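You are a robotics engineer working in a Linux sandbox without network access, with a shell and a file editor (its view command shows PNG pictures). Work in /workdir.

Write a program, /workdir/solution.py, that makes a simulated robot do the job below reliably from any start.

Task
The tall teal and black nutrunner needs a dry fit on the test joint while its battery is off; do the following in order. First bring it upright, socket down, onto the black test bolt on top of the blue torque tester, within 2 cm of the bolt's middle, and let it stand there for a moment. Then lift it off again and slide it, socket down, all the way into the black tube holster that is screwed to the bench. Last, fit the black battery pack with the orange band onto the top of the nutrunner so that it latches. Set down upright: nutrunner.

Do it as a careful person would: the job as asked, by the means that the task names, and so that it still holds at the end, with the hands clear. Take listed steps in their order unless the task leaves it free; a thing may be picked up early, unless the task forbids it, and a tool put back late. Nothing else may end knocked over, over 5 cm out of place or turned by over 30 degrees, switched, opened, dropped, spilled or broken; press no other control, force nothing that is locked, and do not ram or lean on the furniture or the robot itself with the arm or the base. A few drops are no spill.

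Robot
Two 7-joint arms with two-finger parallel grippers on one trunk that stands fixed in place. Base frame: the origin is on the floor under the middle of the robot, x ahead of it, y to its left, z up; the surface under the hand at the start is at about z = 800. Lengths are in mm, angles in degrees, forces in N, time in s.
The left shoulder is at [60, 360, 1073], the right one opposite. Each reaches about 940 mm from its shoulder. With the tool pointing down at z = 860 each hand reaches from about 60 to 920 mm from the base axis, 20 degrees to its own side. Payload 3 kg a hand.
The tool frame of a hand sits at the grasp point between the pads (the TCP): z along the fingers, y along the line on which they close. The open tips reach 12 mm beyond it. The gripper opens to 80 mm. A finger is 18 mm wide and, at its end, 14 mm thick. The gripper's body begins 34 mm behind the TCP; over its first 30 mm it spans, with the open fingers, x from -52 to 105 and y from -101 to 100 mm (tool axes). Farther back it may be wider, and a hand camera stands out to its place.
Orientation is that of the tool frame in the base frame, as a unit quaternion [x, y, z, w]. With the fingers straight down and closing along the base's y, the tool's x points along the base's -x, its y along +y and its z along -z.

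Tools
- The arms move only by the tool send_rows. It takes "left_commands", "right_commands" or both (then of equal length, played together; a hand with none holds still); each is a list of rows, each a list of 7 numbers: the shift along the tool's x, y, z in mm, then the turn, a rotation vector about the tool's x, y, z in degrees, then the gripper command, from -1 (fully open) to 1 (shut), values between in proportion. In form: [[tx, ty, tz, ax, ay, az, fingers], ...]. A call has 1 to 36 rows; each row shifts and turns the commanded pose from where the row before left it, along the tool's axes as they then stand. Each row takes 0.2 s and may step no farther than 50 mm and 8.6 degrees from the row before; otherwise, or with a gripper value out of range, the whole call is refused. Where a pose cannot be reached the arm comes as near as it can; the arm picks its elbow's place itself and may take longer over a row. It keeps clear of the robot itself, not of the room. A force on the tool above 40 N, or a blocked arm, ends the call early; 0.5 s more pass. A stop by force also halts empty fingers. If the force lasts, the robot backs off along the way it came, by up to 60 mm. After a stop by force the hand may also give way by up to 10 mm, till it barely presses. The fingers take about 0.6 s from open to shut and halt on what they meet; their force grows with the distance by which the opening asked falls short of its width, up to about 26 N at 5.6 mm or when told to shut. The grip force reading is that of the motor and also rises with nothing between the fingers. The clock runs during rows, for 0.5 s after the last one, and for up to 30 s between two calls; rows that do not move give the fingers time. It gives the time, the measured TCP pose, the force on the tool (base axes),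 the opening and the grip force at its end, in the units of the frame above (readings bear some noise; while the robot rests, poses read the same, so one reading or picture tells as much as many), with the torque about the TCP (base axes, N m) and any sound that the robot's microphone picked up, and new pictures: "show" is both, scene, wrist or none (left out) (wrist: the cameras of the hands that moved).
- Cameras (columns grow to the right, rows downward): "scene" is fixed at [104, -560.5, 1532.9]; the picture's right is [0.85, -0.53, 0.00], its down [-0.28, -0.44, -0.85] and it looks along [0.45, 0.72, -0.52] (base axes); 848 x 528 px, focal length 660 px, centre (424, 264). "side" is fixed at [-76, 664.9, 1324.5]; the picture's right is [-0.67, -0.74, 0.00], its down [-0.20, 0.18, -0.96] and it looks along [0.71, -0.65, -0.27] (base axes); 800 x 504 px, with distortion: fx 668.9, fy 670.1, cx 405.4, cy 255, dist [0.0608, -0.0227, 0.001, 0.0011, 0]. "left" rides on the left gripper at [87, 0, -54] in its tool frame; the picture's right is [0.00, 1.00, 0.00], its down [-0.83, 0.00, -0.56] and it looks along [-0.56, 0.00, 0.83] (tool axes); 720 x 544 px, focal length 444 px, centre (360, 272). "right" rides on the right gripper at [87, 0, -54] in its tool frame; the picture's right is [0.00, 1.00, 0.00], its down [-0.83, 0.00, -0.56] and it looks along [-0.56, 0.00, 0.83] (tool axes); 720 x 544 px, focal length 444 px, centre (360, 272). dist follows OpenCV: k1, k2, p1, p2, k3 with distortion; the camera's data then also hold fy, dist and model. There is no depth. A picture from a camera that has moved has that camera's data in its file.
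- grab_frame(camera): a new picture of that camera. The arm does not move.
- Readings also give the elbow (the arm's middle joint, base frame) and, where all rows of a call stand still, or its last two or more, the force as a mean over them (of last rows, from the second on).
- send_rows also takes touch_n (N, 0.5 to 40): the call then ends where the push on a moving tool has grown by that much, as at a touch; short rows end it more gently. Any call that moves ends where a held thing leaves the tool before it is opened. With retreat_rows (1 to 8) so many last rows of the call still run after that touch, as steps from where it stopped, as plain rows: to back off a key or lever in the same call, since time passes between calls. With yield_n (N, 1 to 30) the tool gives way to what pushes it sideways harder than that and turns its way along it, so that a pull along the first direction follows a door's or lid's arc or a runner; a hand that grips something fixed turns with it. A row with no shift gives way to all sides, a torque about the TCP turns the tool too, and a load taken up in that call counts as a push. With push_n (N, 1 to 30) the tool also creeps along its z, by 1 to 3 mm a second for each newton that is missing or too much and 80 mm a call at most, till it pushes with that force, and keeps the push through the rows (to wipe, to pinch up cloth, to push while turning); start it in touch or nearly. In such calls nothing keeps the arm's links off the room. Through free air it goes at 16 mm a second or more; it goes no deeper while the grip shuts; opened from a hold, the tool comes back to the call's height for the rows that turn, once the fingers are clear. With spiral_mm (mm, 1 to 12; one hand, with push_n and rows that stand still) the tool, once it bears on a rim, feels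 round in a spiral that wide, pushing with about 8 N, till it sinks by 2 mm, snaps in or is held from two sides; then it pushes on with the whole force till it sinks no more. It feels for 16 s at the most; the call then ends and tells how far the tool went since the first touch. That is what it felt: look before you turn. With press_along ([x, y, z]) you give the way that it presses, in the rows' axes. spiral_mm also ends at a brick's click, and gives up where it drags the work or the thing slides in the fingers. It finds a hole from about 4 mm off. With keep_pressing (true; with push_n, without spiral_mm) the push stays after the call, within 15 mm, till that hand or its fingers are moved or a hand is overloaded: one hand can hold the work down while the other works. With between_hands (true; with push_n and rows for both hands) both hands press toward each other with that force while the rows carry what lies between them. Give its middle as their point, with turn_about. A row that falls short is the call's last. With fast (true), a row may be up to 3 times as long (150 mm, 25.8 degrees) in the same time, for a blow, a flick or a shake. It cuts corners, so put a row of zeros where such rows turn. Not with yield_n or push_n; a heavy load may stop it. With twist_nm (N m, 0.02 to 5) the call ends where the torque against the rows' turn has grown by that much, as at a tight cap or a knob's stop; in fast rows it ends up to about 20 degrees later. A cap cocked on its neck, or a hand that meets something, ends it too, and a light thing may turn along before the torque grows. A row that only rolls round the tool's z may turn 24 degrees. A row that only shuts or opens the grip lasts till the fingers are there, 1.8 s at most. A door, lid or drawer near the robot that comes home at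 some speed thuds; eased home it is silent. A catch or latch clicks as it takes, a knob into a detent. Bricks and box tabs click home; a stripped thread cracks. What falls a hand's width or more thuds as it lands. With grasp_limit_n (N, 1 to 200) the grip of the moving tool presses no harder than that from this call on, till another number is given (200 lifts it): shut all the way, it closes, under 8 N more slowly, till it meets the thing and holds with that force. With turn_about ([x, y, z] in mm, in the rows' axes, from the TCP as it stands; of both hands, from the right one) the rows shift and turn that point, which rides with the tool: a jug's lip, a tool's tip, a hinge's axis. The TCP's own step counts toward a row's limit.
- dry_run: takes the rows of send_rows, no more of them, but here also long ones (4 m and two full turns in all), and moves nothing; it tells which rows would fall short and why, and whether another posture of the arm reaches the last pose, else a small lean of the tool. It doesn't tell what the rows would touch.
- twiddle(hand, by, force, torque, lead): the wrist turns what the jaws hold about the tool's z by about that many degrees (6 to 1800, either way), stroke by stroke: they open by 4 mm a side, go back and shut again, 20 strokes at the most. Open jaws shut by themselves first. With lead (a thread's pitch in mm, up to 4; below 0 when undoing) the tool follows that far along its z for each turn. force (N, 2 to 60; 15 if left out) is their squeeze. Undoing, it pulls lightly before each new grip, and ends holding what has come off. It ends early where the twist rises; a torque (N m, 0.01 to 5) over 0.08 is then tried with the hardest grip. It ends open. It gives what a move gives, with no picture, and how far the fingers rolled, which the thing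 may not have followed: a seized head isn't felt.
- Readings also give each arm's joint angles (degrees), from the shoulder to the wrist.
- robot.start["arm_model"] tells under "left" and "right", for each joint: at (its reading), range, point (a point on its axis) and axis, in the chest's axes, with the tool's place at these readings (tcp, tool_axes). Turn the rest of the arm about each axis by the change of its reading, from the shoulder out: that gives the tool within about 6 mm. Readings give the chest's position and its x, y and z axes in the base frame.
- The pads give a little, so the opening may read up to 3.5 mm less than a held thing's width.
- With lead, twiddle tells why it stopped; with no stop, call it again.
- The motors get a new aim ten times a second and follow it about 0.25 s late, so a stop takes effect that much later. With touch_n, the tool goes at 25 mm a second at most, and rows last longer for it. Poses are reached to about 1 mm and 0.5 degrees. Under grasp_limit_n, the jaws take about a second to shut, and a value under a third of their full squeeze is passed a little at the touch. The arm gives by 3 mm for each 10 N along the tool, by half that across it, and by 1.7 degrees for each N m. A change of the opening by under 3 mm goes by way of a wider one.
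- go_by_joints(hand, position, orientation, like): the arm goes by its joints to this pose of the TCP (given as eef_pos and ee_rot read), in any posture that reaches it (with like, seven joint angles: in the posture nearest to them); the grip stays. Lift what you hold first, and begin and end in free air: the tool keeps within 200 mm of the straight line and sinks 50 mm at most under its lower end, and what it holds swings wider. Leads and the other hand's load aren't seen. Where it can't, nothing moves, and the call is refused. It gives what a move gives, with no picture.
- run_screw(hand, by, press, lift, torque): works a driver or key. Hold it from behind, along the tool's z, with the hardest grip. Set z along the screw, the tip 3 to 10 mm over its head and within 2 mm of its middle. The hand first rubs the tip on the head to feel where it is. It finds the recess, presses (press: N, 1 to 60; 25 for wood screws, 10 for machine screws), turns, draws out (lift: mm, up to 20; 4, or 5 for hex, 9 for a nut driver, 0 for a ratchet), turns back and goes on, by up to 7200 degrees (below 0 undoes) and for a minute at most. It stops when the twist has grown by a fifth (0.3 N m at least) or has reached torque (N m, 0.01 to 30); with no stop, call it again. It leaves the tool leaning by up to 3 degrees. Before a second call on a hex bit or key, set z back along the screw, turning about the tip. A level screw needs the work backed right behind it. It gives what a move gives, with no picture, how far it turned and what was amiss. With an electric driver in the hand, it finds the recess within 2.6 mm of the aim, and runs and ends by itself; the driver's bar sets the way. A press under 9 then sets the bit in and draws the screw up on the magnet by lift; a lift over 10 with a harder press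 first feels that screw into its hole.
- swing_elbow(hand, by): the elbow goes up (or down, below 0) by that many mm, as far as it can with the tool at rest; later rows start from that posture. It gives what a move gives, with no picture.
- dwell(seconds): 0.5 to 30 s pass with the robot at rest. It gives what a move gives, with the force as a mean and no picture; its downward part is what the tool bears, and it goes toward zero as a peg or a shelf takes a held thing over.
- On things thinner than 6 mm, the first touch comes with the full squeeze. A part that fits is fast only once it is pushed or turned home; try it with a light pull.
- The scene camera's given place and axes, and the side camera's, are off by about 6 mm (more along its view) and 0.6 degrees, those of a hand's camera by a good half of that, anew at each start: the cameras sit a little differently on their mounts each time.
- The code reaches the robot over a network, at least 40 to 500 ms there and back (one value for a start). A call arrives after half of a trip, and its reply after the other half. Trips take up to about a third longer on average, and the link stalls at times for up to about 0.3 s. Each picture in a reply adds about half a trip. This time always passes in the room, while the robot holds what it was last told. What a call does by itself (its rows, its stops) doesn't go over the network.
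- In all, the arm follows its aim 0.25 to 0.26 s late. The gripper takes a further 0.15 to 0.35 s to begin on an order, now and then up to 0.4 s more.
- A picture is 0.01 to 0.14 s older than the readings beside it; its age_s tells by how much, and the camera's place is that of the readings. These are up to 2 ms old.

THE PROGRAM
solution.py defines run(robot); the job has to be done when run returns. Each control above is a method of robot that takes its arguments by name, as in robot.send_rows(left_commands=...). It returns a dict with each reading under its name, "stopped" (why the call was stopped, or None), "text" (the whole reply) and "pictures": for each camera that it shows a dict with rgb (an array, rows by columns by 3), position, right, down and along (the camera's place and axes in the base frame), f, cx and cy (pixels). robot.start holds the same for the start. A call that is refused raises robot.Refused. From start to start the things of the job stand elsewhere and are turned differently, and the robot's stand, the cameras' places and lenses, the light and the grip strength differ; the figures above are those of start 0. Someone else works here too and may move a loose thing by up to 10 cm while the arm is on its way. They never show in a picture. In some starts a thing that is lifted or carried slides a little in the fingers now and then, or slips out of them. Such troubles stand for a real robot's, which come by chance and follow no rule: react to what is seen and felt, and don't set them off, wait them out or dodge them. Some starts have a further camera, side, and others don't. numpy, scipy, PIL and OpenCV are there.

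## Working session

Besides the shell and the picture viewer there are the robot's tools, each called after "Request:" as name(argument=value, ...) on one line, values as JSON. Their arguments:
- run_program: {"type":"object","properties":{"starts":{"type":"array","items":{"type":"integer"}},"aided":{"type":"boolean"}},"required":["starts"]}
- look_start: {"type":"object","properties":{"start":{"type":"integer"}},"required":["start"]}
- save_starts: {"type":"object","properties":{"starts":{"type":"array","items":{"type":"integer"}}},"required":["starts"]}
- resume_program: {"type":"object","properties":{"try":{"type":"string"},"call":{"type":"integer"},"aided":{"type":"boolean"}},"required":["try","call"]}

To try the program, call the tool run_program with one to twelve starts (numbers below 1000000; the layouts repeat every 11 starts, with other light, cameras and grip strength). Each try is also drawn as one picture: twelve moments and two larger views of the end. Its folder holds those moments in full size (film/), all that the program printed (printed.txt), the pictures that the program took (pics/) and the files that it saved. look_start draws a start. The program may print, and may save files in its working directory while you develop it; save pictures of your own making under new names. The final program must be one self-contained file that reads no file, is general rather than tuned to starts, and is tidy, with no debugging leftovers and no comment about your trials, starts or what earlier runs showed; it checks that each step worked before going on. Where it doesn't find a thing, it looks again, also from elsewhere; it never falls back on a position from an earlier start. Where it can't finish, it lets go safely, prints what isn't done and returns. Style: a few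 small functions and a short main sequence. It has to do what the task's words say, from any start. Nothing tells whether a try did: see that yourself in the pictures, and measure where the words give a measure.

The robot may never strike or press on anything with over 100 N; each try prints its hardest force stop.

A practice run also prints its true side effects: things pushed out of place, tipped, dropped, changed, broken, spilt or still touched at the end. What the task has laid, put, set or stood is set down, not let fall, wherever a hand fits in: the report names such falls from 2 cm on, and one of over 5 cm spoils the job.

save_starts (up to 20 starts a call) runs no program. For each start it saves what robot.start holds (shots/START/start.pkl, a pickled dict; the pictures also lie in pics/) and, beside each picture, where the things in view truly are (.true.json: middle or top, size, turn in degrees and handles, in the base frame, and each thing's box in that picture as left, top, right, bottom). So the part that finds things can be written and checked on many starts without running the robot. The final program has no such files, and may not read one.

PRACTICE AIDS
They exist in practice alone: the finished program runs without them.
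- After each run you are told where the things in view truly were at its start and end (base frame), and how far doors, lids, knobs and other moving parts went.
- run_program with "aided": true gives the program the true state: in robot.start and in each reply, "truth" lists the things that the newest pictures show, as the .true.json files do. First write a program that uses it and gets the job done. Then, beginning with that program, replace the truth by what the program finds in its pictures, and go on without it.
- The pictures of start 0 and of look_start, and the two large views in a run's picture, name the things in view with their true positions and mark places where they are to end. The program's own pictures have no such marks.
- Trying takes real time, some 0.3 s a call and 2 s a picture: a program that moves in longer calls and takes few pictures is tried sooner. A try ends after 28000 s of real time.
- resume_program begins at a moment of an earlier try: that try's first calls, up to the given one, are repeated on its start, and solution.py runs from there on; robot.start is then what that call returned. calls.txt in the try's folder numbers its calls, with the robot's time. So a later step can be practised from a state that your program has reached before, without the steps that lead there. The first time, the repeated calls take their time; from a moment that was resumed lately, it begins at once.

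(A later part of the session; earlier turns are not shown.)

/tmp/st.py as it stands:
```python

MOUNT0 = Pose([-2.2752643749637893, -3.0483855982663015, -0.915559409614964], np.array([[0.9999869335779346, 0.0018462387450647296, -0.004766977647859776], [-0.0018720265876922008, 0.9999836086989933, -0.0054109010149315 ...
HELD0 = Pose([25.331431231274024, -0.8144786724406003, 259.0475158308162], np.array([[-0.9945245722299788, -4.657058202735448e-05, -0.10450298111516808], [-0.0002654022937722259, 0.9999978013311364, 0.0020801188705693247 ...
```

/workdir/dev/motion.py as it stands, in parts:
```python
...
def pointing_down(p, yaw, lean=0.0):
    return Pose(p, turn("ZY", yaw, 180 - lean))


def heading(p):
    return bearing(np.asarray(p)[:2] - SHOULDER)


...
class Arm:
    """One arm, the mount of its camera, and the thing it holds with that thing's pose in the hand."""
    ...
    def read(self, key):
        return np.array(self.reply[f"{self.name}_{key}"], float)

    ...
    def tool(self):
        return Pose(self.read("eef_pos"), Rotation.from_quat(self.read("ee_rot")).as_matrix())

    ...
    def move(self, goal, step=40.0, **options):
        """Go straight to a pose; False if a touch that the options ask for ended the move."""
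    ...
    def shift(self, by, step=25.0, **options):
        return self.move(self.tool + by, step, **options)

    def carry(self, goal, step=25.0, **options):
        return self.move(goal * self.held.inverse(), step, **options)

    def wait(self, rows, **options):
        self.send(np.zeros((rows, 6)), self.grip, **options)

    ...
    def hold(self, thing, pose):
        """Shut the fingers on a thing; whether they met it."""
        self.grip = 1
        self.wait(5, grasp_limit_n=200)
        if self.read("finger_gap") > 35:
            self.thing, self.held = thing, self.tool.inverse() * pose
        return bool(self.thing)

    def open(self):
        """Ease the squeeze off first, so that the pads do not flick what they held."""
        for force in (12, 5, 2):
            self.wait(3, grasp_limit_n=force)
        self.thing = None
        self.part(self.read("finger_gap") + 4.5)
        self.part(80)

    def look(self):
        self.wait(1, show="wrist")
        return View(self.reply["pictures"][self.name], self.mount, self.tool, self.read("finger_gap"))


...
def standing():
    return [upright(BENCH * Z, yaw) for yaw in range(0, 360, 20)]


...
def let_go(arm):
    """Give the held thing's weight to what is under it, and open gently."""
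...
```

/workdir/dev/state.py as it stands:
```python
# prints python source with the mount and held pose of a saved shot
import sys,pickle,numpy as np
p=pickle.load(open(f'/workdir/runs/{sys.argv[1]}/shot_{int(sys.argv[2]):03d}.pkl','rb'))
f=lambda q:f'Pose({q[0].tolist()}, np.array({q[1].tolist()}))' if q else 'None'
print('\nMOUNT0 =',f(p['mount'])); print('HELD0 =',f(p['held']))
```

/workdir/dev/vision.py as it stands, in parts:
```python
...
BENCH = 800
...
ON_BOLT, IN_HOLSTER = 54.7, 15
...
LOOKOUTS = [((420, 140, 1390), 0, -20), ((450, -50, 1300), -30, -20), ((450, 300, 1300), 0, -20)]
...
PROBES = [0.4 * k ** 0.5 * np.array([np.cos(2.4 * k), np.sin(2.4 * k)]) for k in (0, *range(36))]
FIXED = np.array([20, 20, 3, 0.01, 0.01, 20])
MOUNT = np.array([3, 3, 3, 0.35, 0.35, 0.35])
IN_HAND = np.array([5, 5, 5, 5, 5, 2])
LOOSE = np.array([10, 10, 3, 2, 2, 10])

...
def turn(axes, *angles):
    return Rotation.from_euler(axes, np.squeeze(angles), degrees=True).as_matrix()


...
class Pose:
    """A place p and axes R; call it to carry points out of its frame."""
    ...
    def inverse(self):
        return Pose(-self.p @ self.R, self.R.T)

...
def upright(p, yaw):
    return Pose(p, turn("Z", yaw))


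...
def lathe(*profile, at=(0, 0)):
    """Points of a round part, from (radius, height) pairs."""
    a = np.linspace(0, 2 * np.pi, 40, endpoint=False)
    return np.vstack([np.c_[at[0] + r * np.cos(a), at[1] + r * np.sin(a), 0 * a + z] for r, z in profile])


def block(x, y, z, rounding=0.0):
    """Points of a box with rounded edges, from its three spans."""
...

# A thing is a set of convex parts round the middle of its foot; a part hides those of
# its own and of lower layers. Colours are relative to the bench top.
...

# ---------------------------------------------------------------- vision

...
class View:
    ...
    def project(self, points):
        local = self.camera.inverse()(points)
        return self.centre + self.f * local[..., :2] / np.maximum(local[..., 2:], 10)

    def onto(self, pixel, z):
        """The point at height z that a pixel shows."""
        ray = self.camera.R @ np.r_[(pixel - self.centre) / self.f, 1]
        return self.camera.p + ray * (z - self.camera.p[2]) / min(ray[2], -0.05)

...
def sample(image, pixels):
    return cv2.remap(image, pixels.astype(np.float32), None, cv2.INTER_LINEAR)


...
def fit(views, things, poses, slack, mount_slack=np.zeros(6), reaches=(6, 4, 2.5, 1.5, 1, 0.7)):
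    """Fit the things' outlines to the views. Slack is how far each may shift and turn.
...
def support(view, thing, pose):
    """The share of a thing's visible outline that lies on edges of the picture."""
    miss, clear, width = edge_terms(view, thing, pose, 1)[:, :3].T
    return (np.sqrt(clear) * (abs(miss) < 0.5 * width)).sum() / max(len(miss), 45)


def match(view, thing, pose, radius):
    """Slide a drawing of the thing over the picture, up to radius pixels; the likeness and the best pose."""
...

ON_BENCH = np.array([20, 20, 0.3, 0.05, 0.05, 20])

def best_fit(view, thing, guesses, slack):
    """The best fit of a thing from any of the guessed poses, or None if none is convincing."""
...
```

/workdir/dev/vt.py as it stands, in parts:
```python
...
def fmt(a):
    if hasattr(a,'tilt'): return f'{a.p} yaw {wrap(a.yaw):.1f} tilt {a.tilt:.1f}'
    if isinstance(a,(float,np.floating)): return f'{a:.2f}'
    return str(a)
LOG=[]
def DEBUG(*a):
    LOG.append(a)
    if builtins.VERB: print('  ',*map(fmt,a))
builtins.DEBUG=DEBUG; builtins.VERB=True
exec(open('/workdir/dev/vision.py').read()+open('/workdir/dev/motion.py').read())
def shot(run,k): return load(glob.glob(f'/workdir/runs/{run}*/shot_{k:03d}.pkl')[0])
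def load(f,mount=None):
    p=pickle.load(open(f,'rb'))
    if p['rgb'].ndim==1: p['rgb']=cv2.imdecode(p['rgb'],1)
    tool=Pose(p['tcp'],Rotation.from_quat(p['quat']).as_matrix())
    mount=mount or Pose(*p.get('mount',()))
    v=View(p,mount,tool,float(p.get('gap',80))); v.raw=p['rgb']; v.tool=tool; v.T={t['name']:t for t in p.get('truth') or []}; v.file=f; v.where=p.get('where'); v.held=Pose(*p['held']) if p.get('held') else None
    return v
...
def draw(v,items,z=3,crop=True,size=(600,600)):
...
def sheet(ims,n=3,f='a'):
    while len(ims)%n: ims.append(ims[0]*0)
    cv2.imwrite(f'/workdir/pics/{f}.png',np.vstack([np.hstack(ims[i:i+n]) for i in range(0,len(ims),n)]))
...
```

View /workdir/pics/a.png

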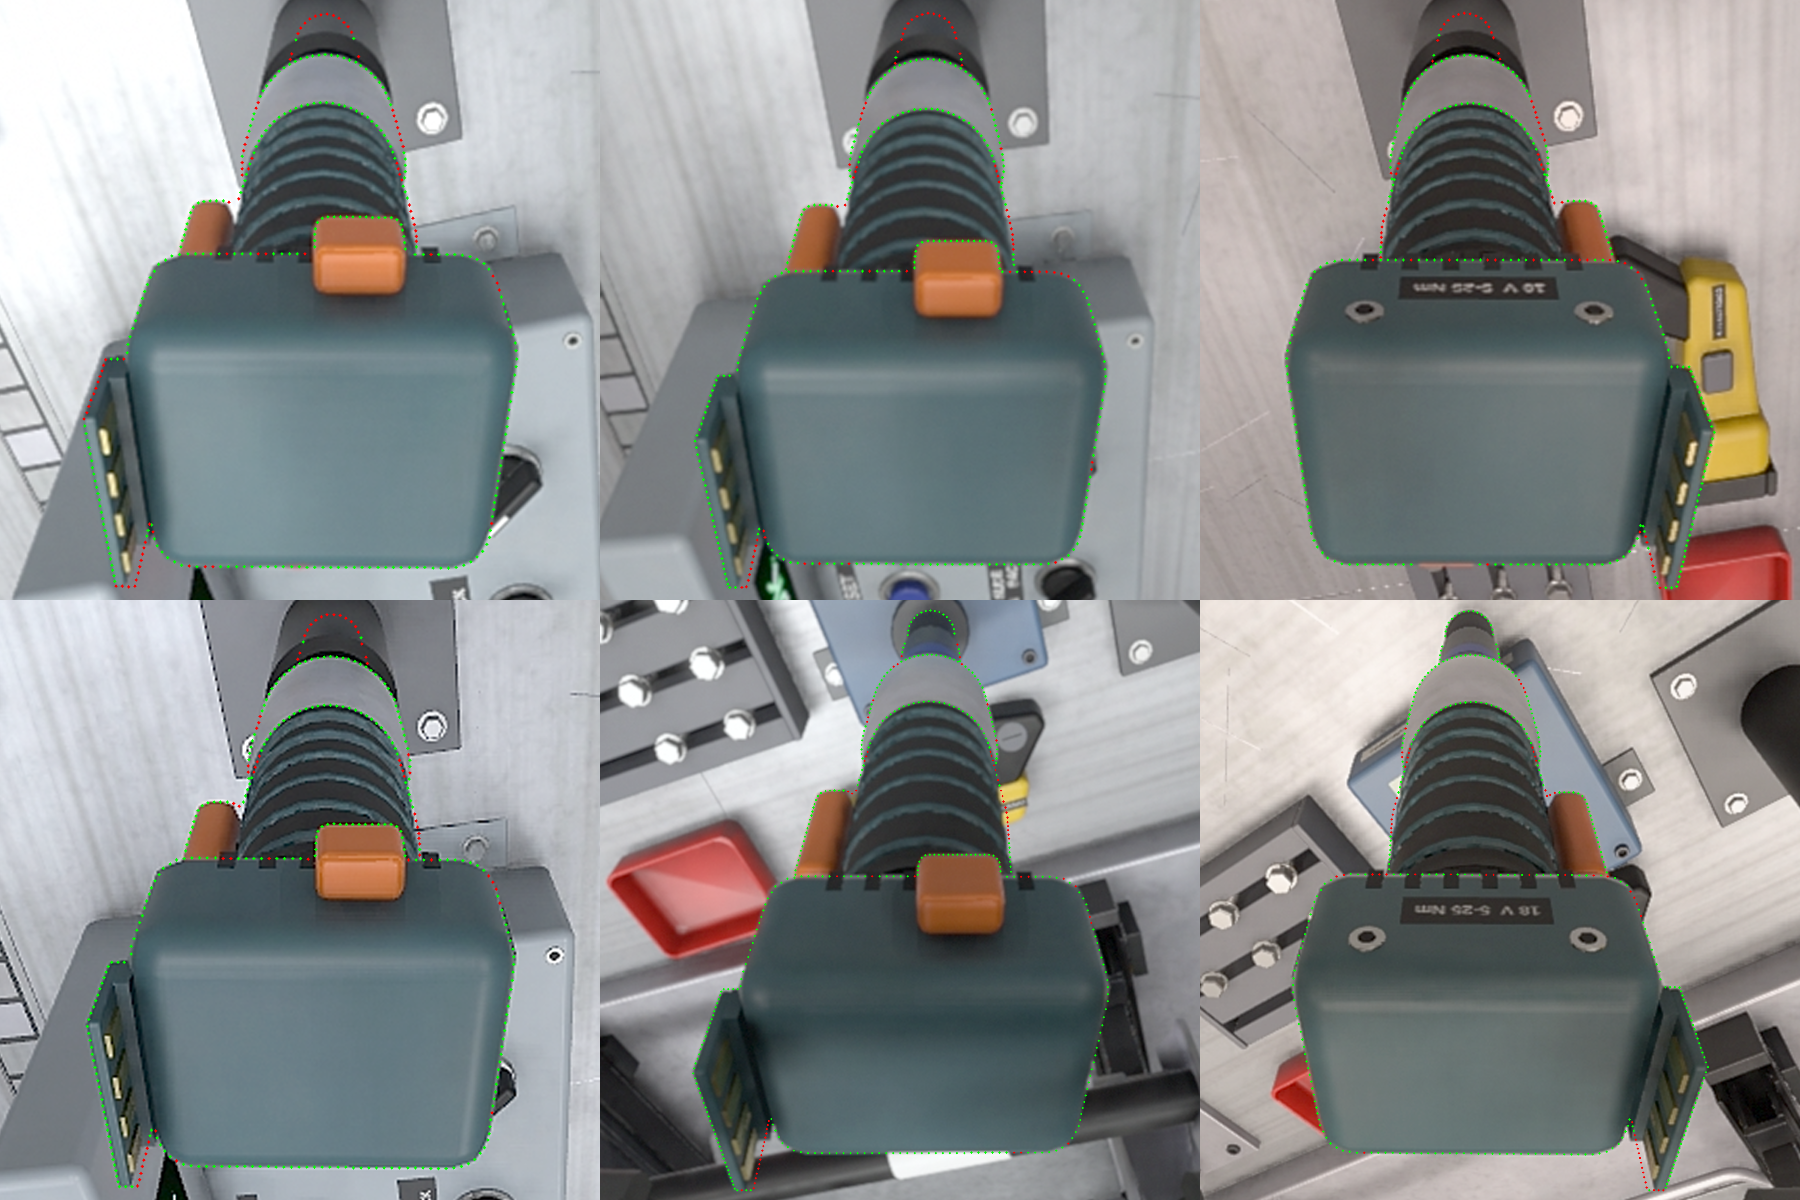

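```bash
cd /workdir; python - <<'E'
p='dev/vision.py'; s=open(p).read()
a=s.index('# A thing is a set of convex'); b=s.index('# ---------------------------------------------------------------- vision')
s=s[:a]+'''def standing(*heights):
    return [upright((BENCH + height) * Z, yaw) for height in heights for yaw in range(0, 360, 20)]


def lying(middle, height, tilt, roll=0, step=20):
    """Postures all round of a tilted thing whose middle is at a height over the bench."""
    return [Pose((BENCH + height) * Z, turn("ZYZ", yaw, tilt, roll)) * Pose(-middle * Z) for yaw in range(0, 360, step)]


# A thing is a set of convex parts round the middle of its foot; a part hides those of its own and of
# lower layers. Colours are relative to the bench top. It is looked for in its postures, give or take its slack.
Part = namedtuple("Part", "layer colour points")
Thing = namedtuple("Thing", "name anchor postures slack parts")
BLACK, DARK, GREY, PALE = (0.17, 0.17, 0.17), (0.45, 0.45, 0.45), (0.65, 0.65, 0.68), (1, 1, 1)
TEAL, ORANGE, BLUE = (0.27, 0.38, 0.39), (0.75, 0.35, 0.19), (0.39, 0.53, 0.71)

# The contact plate and the trigger are on the +y side, the direction switch on the +x side.
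NUTRUNNER = Thing("nutrunner", (0, 0, 240), standing(0, ON_BOLT), LEVEL, [
    Part(0, BLACK, lathe((11.7, 0), (11.7, 33))),
    Part(0, BLACK, lathe((13.2, 33), (13.2, 92))),
    Part(1, GREY, lathe((14.2, 92), (21.8, 104.2), (22.9, 139.3))),
    Part(2, BLACK, lathe((20.2, 146.3), (22, 190), (19.4, 244))),
    Part(2, ORANGE, block((-7.7, 7.7), (20, 32.2), (178.3, 222), 4)),
    Part(3, TEAL, block((-24.8, 24.8), (-30.9, 30.6), (244.5, 280), 7.1)),
    Part(3, TEAL, block((-16.6, 16.6), (31, 34.2), (271.7, 289.5))),
    Part(3, ORANGE, block((25, 33.8), (-13, 1), (255, 268.4), 2))])
# A fallen nutrunner may lie on any side, so its head is taken to be round.
FALLEN = Thing("nutrunner", (0, 0, 160), lying(160, 25, 86, step=10) + lying(160, 55, 74, step=10), LOOSE, [
    *NUTRUNNER.parts[:4], Part(2, TEAL, lathe((21, 244.5), (26, 250), (26, 275), (21, 280)))])
# The battery's contacts are on its +y end.
CASE = block((-24.9, 24.9), (-30.9, 30.9), (0, 52), 6)
BATTERY = Thing("battery", (0, 0, 40), standing(0), LEVEL, [
    Part(0, BLACK, CASE.clip(max=(50, 50, 38.5))),
    Part(1, ORANGE, block((-25.4, 25.4), (-31.4, 31.4), (36.5, 42.5), 2.4)),
    Part(2, BLACK, CASE.clip(min=(-50, -50, 41.7)))])
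TIPPED = BATTERY._replace(postures=lying(26, 25, 90) + lying(26, 31, 90, 90) + lying(26, 26, 180))
# The tester's frame lies under its test bolt.
TESTER = Thing("torque tester", (0, -20, 40), standing(0), LEVEL, [
    Part(0, BLUE, block((-54.8, 54.8), (-79.9, 39.8), (0, 40), 4.3)),
    Part(1, PALE, block((-35, 35), (-68.1, -42.1), (40, 40.5))),
    Part(1, DARK, lathe((19.6, 40), (19.6, 51.2), (18.6, 52.2)))])
HOLSTER = Thing("holster", (0, 0, 20), standing(0), LEVEL, [
    Part(0, DARK, block((-49.8, 49.8), (-49.8, 49.8), (0, 7.5))),
    *[Part(1, PALE, lathe((6.2, 7.5), (6.2, 8.5), (4.5, 11), at=at)) for at in product((-38, 38), repeat=2)],
    Part(2, BLACK, lathe((21.4, 7.5), (21.4, 93.7)))])


'''+s[b:]
s=s.replace('FIXED = np.array([20, 20, 3, 0.01, 0.01, 20])','LEVEL = np.array([20, 20, 3, 0.01, 0.01, 20])').replace('LOOSE = np.array([10, 10, 3, 2, 2, 10])','LOOSE = np.array([20, 20, 20, 10, 10, 10])')
a=s.index('ON_BENCH = ')
s=s[:a]+'''def best_fit(view, guesses):
    """The best fit from any of the guesses (thing, pose), as such a pair; None if none is convincing."""
    scored = []
    for thing, guess in guesses:
        (pose,), _ = fit([view], [thing], [guess], thing.slack)
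        scored.append((support(view, thing, pose), match(view, thing, pose, 0)[0], (thing, pose)))
    share, likeness, found = max(scored, key=lambda s: s[0] + s[1], default=(0, 0, None))
    DEBUG('fit', found[0].name, share, likeness, found[1])
    return found if share > 0.6 and likeness > 0.5 else None


def refind(view, thing, pose):
    """Look for a thing close to where it should be."""
    return best_fit(view, [(thing, pose), (thing, match(view, thing, pose, 30)[1])])


def search(view, *things):
    """Look all over a picture for one of the things."""
    guesses = []
    for thing in things:
        matches = []
        for pixel, posture in product(product(range(45, 720, 90), range(45, 544, 90)), thing.postures):
            anchor = posture(thing.anchor)
            place = view.onto(pixel, anchor[2])
            if 200 < place[0] < 950 and abs(place[1]) < 750:
                matches.append(match(view, thing, posture + (place - anchor), 48))
        matches.sort(key=lambda m: -m[0])
        guesses += [(thing, match(view, thing, pose, 15)[1]) for _, pose in matches[:12]]
    return best_fit(view, guesses)
'''
open(p,'w').write(s)
E
cat > /tmp/a.py <<'E'
exec(open('/workdir/dev/vt.py').read())
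ims=[]
for run,k in (('027_start3',8),('027_start3',9),('027_start6',8),('027_start6',9),('023_start6',8),('027_start0',0)):
    v=load(f'/workdir/runs/{run}/shot_{k:03d}.pkl'); t=time.time()
    r=search(v,FALLEN); po=LOG[-1][-1]; print(run,k,round(time.time()-t,1),po(140*Z),v.T['cordless nutrunner']['centre'],v.T['cordless nutrunner']['tilt'])
    ims.append(draw(v,[(FALLEN,po)],size=(500,500)))
sheet(ims)
E
python /tmp/a.py
```

```text
   fit nutrunner 0.67 0.75 [367.85  47.6  803.17] yaw -33.4 tilt 81.2
027_start3 8 15.6 [483.61 -28.13 824.69] [482.0, -26.0, 825.0] 86
   fit nutrunner 0.46 0.83 [938.68 348.88 810.5 ] yaw -142.2 tilt 84.4
027_start3 9 16.6 [828.61 263.45 824.1 ] [482.0, -26.0, 825.0] 86
   fit nutrunner 0.49 0.83 [ 186.36 -469.54  827.92] yaw 92.7 tilt 89.4
027_start6 8 17.1 [ 179.81 -329.7   829.45] [471.0, -21.0, 824.0] 86
   fit nutrunner 0.27 0.79 [ 713.22 -352.15  814.35] yaw -150.9 tilt 76.1
027_start6 9 17.2 [ 594.42 -418.14  847.98] [471.0, -21.0, 824.0] 86
   fit nutrunner 0.50 0.84 [ 188.18 -464.29  836.53] yaw 93.0 tilt 91.1
023_start6 8 16.2 [ 180.81 -324.51  833.84] [523.0, 36.0, 824.0] 86
   fit nutrunner 0.38 0.79 [630.85 551.33 803.72] yaw 96.0 tilt 72.0
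027_start0 0 16.3 [617.46 683.78 847.07] [418.0, 140.0, 940.0] 0
```

View /workdir/pics/a.png

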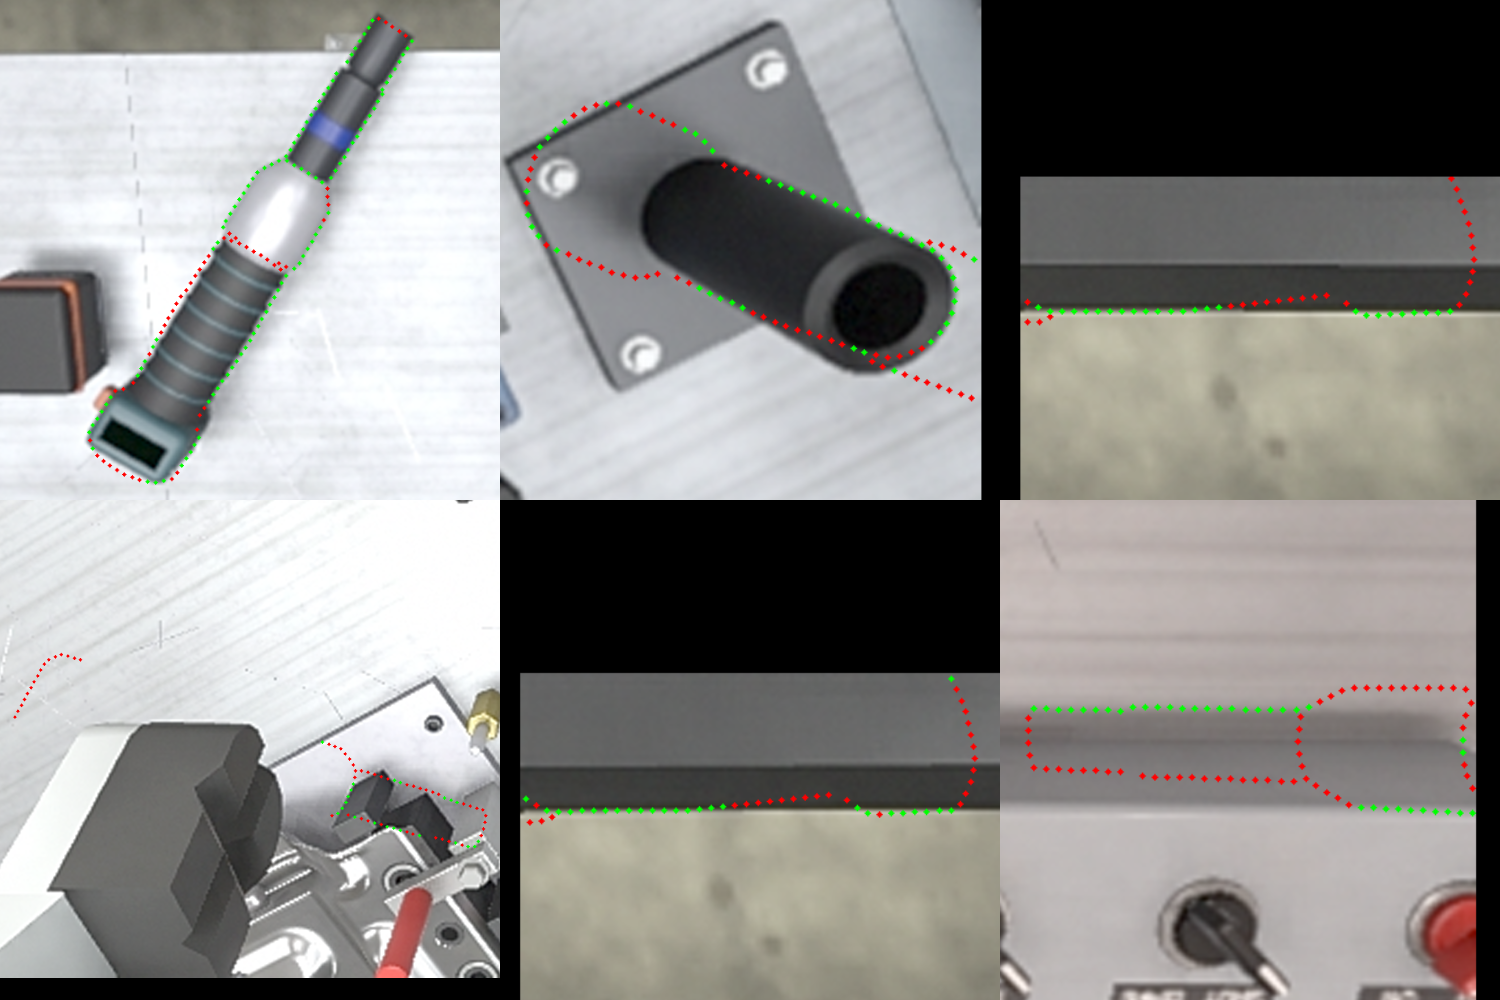

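```bash
cd /workdir; cat > dev/x6.py <<'E'

def run(robot):
    a = Arm(robot, "left"); a.mount = MOUNT0
    pose = Pose((471, -21, 824), turn("ZY", 68, 86)) * Pose(-140 * Z)
    g = pose * Pose((-3, 0, 160), turn("ZY", 180, -90))
    print(g.R)
    a.move(g + 300 * Z); a.look()
    for h in (200, 120, 55):
        a.move(g + h * Z); a.look()
    a.move(g, 6, touch_n=3); a.look()
    a.hold(FALLEN, pose); a.look()
    a.shift(40 * Z, 8); a.wait(10); a.wait(10); a.look()
    a.shift(120 * Z)
    spot = np.array([520, 95, 800.])
    home = upright(spot, heading(spot) - 110 - a.held.inverse().yaw)
    a.carry(home + 25 * Z); a.wait(10); a.look(); a.wait(1, show="scene")
    a.shift(-40 * Z, 1.5, touch_n=4); a.look()
    let_go(a); a.look()
    a.shift(-70 * a.tool.R[:, 2], 8); a.look()
    a.shift(200 * Z)
    a.move(pointing_down(*LOOKOUTS[0])); a.look()
    a.move(pointing_down((650, 120, 1270), -180, -20)); a.look()
E
python dev/state.py 027_start6 8 > /tmp/st.py; cat dev/vision.py dev/motion.py /tmp/st.py dev/x6.py dev/tail.py > solution.py
```

```text
(no output)
```

Request:
resume_program(try="027_start6", call=21, aided=true)

```text
start 6: the program ran to its end; ended at 162 s after 39 calls; force stops 0; side effects: none; picture: runs/030_start6/film.png
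truly, at the start (base frame, mm): cordless nutrunner middle [490.0, -26.0, 940.0], turned 139.0 degrees; torque tester middle [680.0, 25.0, 826.0], turned -90.0 degrees; tool holster top [720.0, 170.0, 812.0], turned -90.0 degrees; direction switch middle [471.0, -2.0, 1062.0], slid to 0.0 (shut 0.0, open 12.0); nutrunner trigger middle [472.0, -47.0, 1000.0], slid to -0.0 (shut 0.0, open 6.0); pallet switch middle [675.0, 355.0, 882.0], turned to 0.0 degrees (shut 0.0, open 90.0); test bolt middle [700.0, 25.0, 856.0], turned to 0.0 degrees (shut 0.0, open 790.0)
truly, at the end (base frame, mm): cordless nutrunner middle [613.0, 171.0, 826.0], turned 125.0 degrees; torque tester middle [680.0, 25.0, 826.0], turned -90.0 degrees; tool holster top [720.0, 170.0, 812.0], turned -90.0 degrees; left nest clamp middle [705.0, -370.0, 882.0], turned to 0.0 degrees (shut 0.0, open 100.0); battery pack middle [480.0, -200.0, 826.0], turned -90.0 degrees; alignment pin middle [645.0, -300.0, 827.0], turned -70.0 degrees; nutrunner trigger middle [656.0, 208.0, 859.0], slid to -0.0 (shut 0.0, open 6.0); test bolt middle [700.0, 25.0, 856.0], turned to 0.0 degrees (shut 0.0, open 790.0); alignment pin middle [645.0, -265.0, 827.0], turned -90.0 degrees; seat pan middle [729.0, -610.0, 843.0], turned -90.0 degrees
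truly, parts that move: direction switch slides from 0 (shut) to 12 (open) mm: 0 at the start, 0 to 0 on the way, -0 at the end; nutrunner trigger slides from 0 (shut) to 6 (open) mm: -0 at the start, -0 to -0 on the way, -0 at the end; pallet switch turns from 0 (shut) to 90 (open) degrees: 0 at the start, 0 to 0 on the way, 0 at the end; test bolt turns from 0 (shut) to 790 (open) degrees: 0 at the start, 0 to 0 on the way, 0 at the end; left nest clamp turns from 0 (shut) to 100 (open) degrees: 0 at the start, 0 to 0 on the way, 0 at the end; emergency stop button slides from 0 (shut) to 8 (open) mm: 0 at the start, 0 to 0 on the way, 0 at the end
                                                                                                                                                                                                                                                                                                                                                                                                                                                                                                                                                                                                                                                                                                                                                                                                                                                                                                                                                                                                                                                                                                                                                                                                                                                                                                                                                                                                                                                                                                                                                                                                                                                                                                                                                                                                             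                                                                                                                                                                                                                                                                                                                                                                                                                                                                                                                                                                                                                                                                                                                                                                              RETURNED
```

```bash
cd /workdir; d=$(ls -d runs/* | tail -1); echo $d; cut -c1-170 $d/printed.txt | grep -v "^ *$"; cat > /tmp/a.py <<'E'
exec(open('/workdir/dev/vt.py').read())
sheet([draw(shot('030_start6',k),[],size=(600,453)) for k in (1,2,4,7,10,12)])
E
python /tmp/a.py
```

```text
runs/030_start6
[[ 0.4  0.9  0. ]
 [ 0.9 -0.4  0.1]
 [ 0.1  0.  -1. ]]
t 73.1 move [ 478.9   -3.5 1126.8] yaw -112 F [-0.4  0.4 -0.3] M [-0.03, 0.03, 0.0] gap 79.8 0.0  
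   LOOK 0 t 74.1  | cor [471.0, -21.0, 824.0] 158.0 86 | bat [480.0, -200.0, 826.0] -90.0 0
t 76.9 move [ 478.1   -2.9 1029.4] yaw -112 F [-0.2  0.1 -0.1] M [-0.02, 0.02, 0.01] gap 79.8 0.0  
   LOOK 1 t 77.9  | cor [471.0, -21.0, 824.0] 158.0 86 | bat [480.0, -200.0, 826.0] -90.0 0
t 80.7 move [477.9  -2.5 947.8] yaw -112 F [ 0.1 -0.2 -0.1] M [0.0, 0.01, 0.0] gap 79.8 0.0  
   LOOK 2 t 81.7  | cor [471.0, -21.0, 824.0] 158.0 86 | bat [480.0, -200.0, 826.0] -90.0 0
t 84.5 move [478.7  -1.8 883.5] yaw -112 F [-0.1  0.  -0.1] M [-0.02, 0.01, -0.01] gap 79.8 0.1  
   LOOK 3 t 85.5  | cor [471.0, -21.0, 824.0] 158.0 86 | bat [480.0, -200.0, 826.0] -90.0 0
t 89.7 move [477.8  -3.4 827.4] yaw -112 F [0.1 0.1 0.1] M [-0.02, 0.01, 0.02] gap 79.8 0.1  
   LOOK 4 t 90.7  | cor [471.0, -21.0, 824.0] 158.0 86 | bat [480.0, -200.0, 826.0] -90.0 0
t 93.3 hold/wait [478.   -3.5 827.6] yaw -112 F [ 0.4 -0.2  0.2] M [-0.18, 0.11, -0.11] gap 39.7 21.5  
   LOOK 5 t 94.3  | cor [471.0, -21.0, 824.0] 158.0 86 | bat [480.0, -200.0, 826.0] -90.0 0
t 97.5 shift/move [477.9  -2.9 867.6] yaw -112 F [ 0.  -0.  -8.5] M [-0.17, 0.1, 0.05] gap 39.8 20.8  
t 100.3 wait [477.9  -2.9 867.5] yaw -112 F [-0.1 -0.1 -8.4] M [-0.15, 0.07, -0.01] gap 39.8 21.0  
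t 103.1 wait [477.9  -2.9 867.5] yaw -112 F [-0.1  0.  -8.3] M [-0.2, 0.09, 0.02] gap 39.8 21.1  
   LOOK 6 t 104.1  | cor [471.0, -20.0, 863.0] 158.0 92 | bat [480.0, -200.0, 826.0] -90.0 0
t 107.3 shift/move [478.7  -4.4 988.2] yaw -112 F [-0.  -0.2 -8.4] M [-0.2, 0.08, -0.01] gap 39.8 20.8  
t 112.1 carry/move [518.7  94.2 984. ] yaw -140 F [ 0.1  0.3 -8.3] M [-0.07, 0.02, -0.01] gap 39.8 20.9  
t 114.9 wait [518.7  94.2 983.9] yaw -140 F [-0.1  0.  -8.6] M [-0.03, 0.09, 0.05] gap 39.8 21.4  
   LOOK 7 t 115.8  | cor [521.0, 96.0, 965.0] 130.0 7 | bat [480.0, -200.0, 826.0] -90.0 0
t 121.8 shift/move [518.8  94.7 959.7] yaw -140 F [ 0.  -1.2 -6.4] M [0.0, 0.05, 0.01] gap 39.8 20.9 STOP ['stopped in row 19 (left hand): touch']
   LOOK 8 t 122.8  | cor [521.0, 97.0, 941.0] 130.0 7 | bat [480.0, -200.0, 826.0] -90.0 0
t 124.5 let_go/force/wait [518.8  94.7 959.7] yaw -140 F [-0.1  0.3 -5.7] M [0.02, 0.04, 0.0] gap 39.8 21.2  
t 125.9 let_go/shift/move [518.   94.2 959.7] yaw -140 F [ 0.4  0.3 -1.2] M [0.03, -0.04, 0.04] gap 39.8 20.9  
t 127.5 let_go/force/wait [518.   94.3 959.7] yaw -140 F [ 0.9  0.2 -0.2] M [0.01, -0.1, 0.03] gap 39.8 21.3  
t 128.9 let_go/open/wait [517.7  94.2 959.7] yaw -140 F [ 0.5  0.5 -0.5] M [-0.04, -0.05, -0.01] gap 39.8 13.0  
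t 130.3 let_go/open/wait [517.8  94.2 959.7] yaw -140 F [ 0.2  0.2 -0.3] M [0.0, 0.01, -0.01] gap 40.0 3.7  
t 131.7 let_go/open/wait [517.9  94.3 959.7] yaw -140 F [ 0.2  0.3 -0.2] M [0.02, 0.01, -0.01] gap 40.0 2.5  
t 134.6 let_go/open/part/wait [518.1  94.3 959.3] yaw -140 F [ 0.1 -0.  -0.2] M [-0.04, 0.01, -0.03] gap 42.8 0.1  ['heard: click']
t 136.4 let_go/open/part/wait [518.1  94.3 959.3] yaw -140 F [-0.1  0.2 -0.1] M [-0.02, 0.01, 0.02] gap 79.8 0.1  
   LOOK 9 t 137.4  | cor [613.0, 171.0, 826.0] 125.0 84 | bat [480.0, -200.0, 826.0] -90.0 0
t 141.3 shift/move [463.5  49.2 958.7] yaw -140 F [-0.3  0.  -0.3] M [0.02, -0.05, 0.03] gap 79.8 0.0  
   LOOK 10 t 142.3  | cor [613.0, 171.0, 826.0] 125.0 84 | bat [480.0, -200.0, 826.0] -90.0 0
t 146.1 shift/move [ 465.1   50.2 1158.6] yaw -140 F [-0.   0.1 -0. ] M [0.0, 0.01, 0.0] gap 79.8 0.0  
t 153.3 move [ 419.3  140.6 1389.6] yaw -0 F [-0.3  0.2  0. ] M [0.01, 0.01, 0.01] gap 79.8 0.1  
   LOOK 11 t 154.3  | cor [613.0, 171.0, 826.0] 125.0 84 | bat [480.0, -200.0, 826.0] -90.0 0
t 160.9 move [ 649.5  119.9 1271.6] yaw 180 F [-0.2  0.4  0.1] M [-0.01, -0.02, -0.02] gap 79.8 0.0  
   LOOK 12 t 161.9  | cor [613.0, 171.0, 826.0] 125.0 84 | bat [480.0, -200.0, 826.0] -90.0 0
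```

View /workdir/pics/a.png

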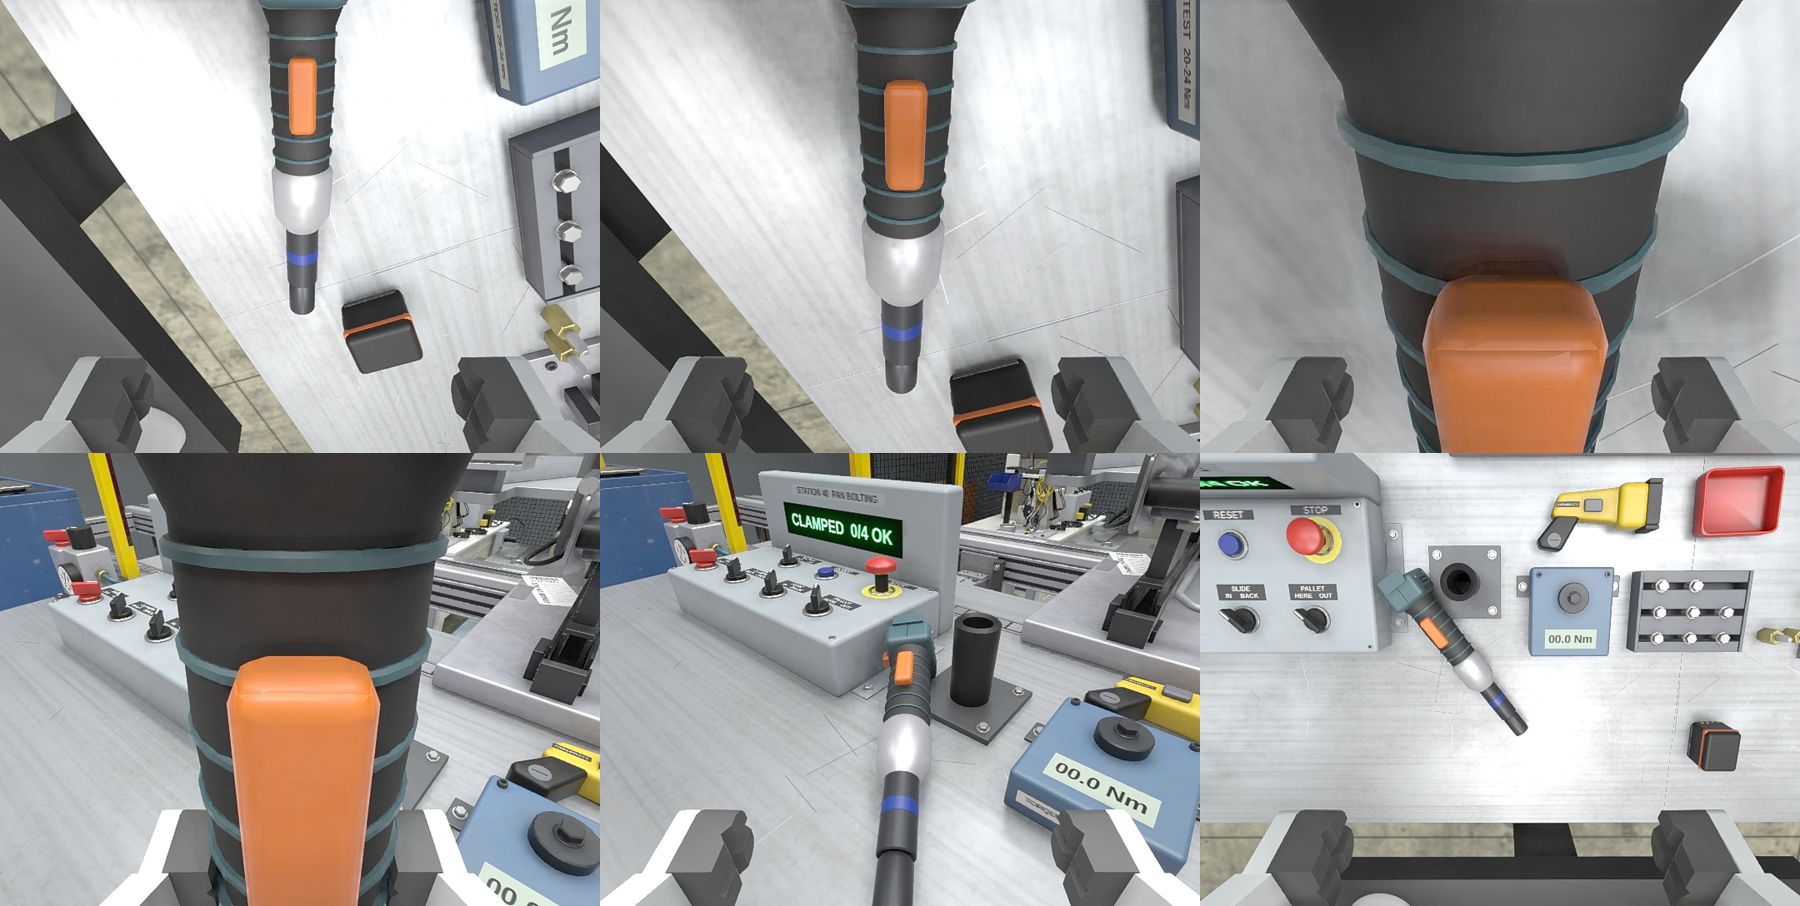

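```bash
cd /workdir; cat > /tmp/a.py <<'E'
exec(open('/workdir/dev/vt.py').read())
V=[shot('030_start6',k) for k in range(8)]
pose = Pose((471, -21, 824), turn("ZYZ", 68, 86, 90)) * Pose(-140 * Z)
th=NUTRUNNER._replace(parts=[NUTRUNNER.parts[i] for i in (0,1,4,5)])
(pose,),_=fit(V[:4],[th],[pose],IN_HAND,reaches=(3,2,1.5,1,.7,.7))
print(fmt(pose),pose(140*Z))
# silhouette radius against z
zs=np.arange(0,290,.25); xs=np.arange(-40,40,.25); strips=[]
for v in V[:5]:
    c=pose.inverse()(v.camera.p); d=np.hypot(*c[:2]); u=np.r_[c[:2]/d,0]; w=np.cross(Z,u)
    s=np.clip(xs/d,-1,1); P=(xs*np.sqrt(1-s*s))[:,None,None]*w+(xs*s)[:,None,None]*u+zs[None,:,None]*Z
    im=sample(v.rgb,v.project(pose(P))); strips.append(im)
    g=cv2.GaussianBlur(im.mean(2),(0,0),1); gr=abs(np.gradient(g,axis=0))
    print([f'{z}:{(xs[200+gr[200:275,int(z*4)].argmax()]-xs[45+gr[45:120,int(z*4)].argmax()])/2:.1f}' for z in (10,25,45,80,95,100,110,120,130,138,143,147,156,160,172,176,188,192,204,208,220,224,232,236,240)])
print([(z,strips[0][130:190,z*4].mean(0)) for z in (15,45,62,80,110,130,160,200,235)])
im=(np.clip(np.vstack(strips),0,1)[:,:,::-1]**.6*255).astype(np.uint8).copy()
for z in range(0,290,10): cv2.line(im,(z*4,0),(z*4,1600 if z%50==0 else 15),(0,0,255))
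cv2.imwrite('/workdir/pics/a.png',im)
E
python /tmp/a.py
```

```text
[ 419.29 -150.12  816.8 ] yaw 157.1 tilt 85.7 [471.39 -20.6  827.24]
['10:11.6', '25:11.9', '45:13.4', '80:13.1', '95:16.6', '100:19.6', '110:21.9', '120:22.4', '130:22.8', '138:22.5', '143:21.5', '147:19.8', '156:21.0', '160:19.4', '172:20.5', '176:19.6', '188:20.0', '192:20.5', '204:20.8', '208:20.5', '220:20.2', '224:20.0', '232:19.8', '236:20.2', '240:22.0']
['10:12.0', '25:11.8', '45:13.2', '80:13.2', '95:20.6', '100:20.4', '110:21.8', '120:22.0', '130:22.4', '138:17.5', '143:20.4', '147:19.5', '156:21.1', '160:19.2', '172:20.9', '176:19.6', '188:20.1', '192:20.2', '204:20.5', '208:20.4', '220:20.0', '224:19.9', '232:19.6', '236:20.2', '240:21.8']
['10:11.9', '25:11.9', '45:13.2', '80:13.2', '95:22.5', '100:22.4', '110:21.8', '120:22.1', '130:22.4', '138:19.1', '143:19.0', '147:19.6', '156:20.9', '160:20.1', '172:21.0', '176:19.6', '188:20.5', '192:20.2', '204:20.2', '208:20.1', '220:19.9', '224:19.8', '232:19.5', '236:20.1', '240:21.6']
['10:19.4', '25:12.0', '45:13.1', '80:14.2', '95:19.9', '100:21.0', '110:22.6', '120:21.9', '130:12.8', '138:17.5', '143:19.0', '147:19.5', '156:20.8', '160:20.6', '172:20.9', '176:20.4', '188:20.6', '192:20.0', '204:15.4', '208:15.1', '220:19.6', '224:19.6', '232:19.9', '236:19.8', '240:21.4']
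['10:19.4', '25:19.4', '45:19.4', '80:19.4', '95:19.4', '100:19.4', '110:19.4', '120:19.4', '130:19.4', '138:19.4', '143:19.4', '147:10.5', '156:16.0', '160:16.9', '172:25.0', '176:26.5', '188:20.1', '192:16.6', '204:23.4', '208:19.4', '220:19.4', '224:18.9', '232:19.2', '236:23.2', '240:27.0']
[(15, array([0.38, 0.38, 0.39], dtype=float32)), (45, array([0.3 , 0.3 , 0.31], dtype=float32)), (62, array([0.3 , 0.36, 0.76], dtype=float32)), (80, array([0.31, 0.31, 0.32], dtype=float32)), (110, array([1.11, 1.09, 1.09], dtype=float32)), (130, array([1.16, 1.14, 1.13], dtype=float32)), (160, array([0.32, 0.32, 0.31], dtype=float32)), (200, array([1.13, 0.59, 0.34], dtype=float32)), (235, array([0.24, 0.23, 0.23], dtype=float32))]
```

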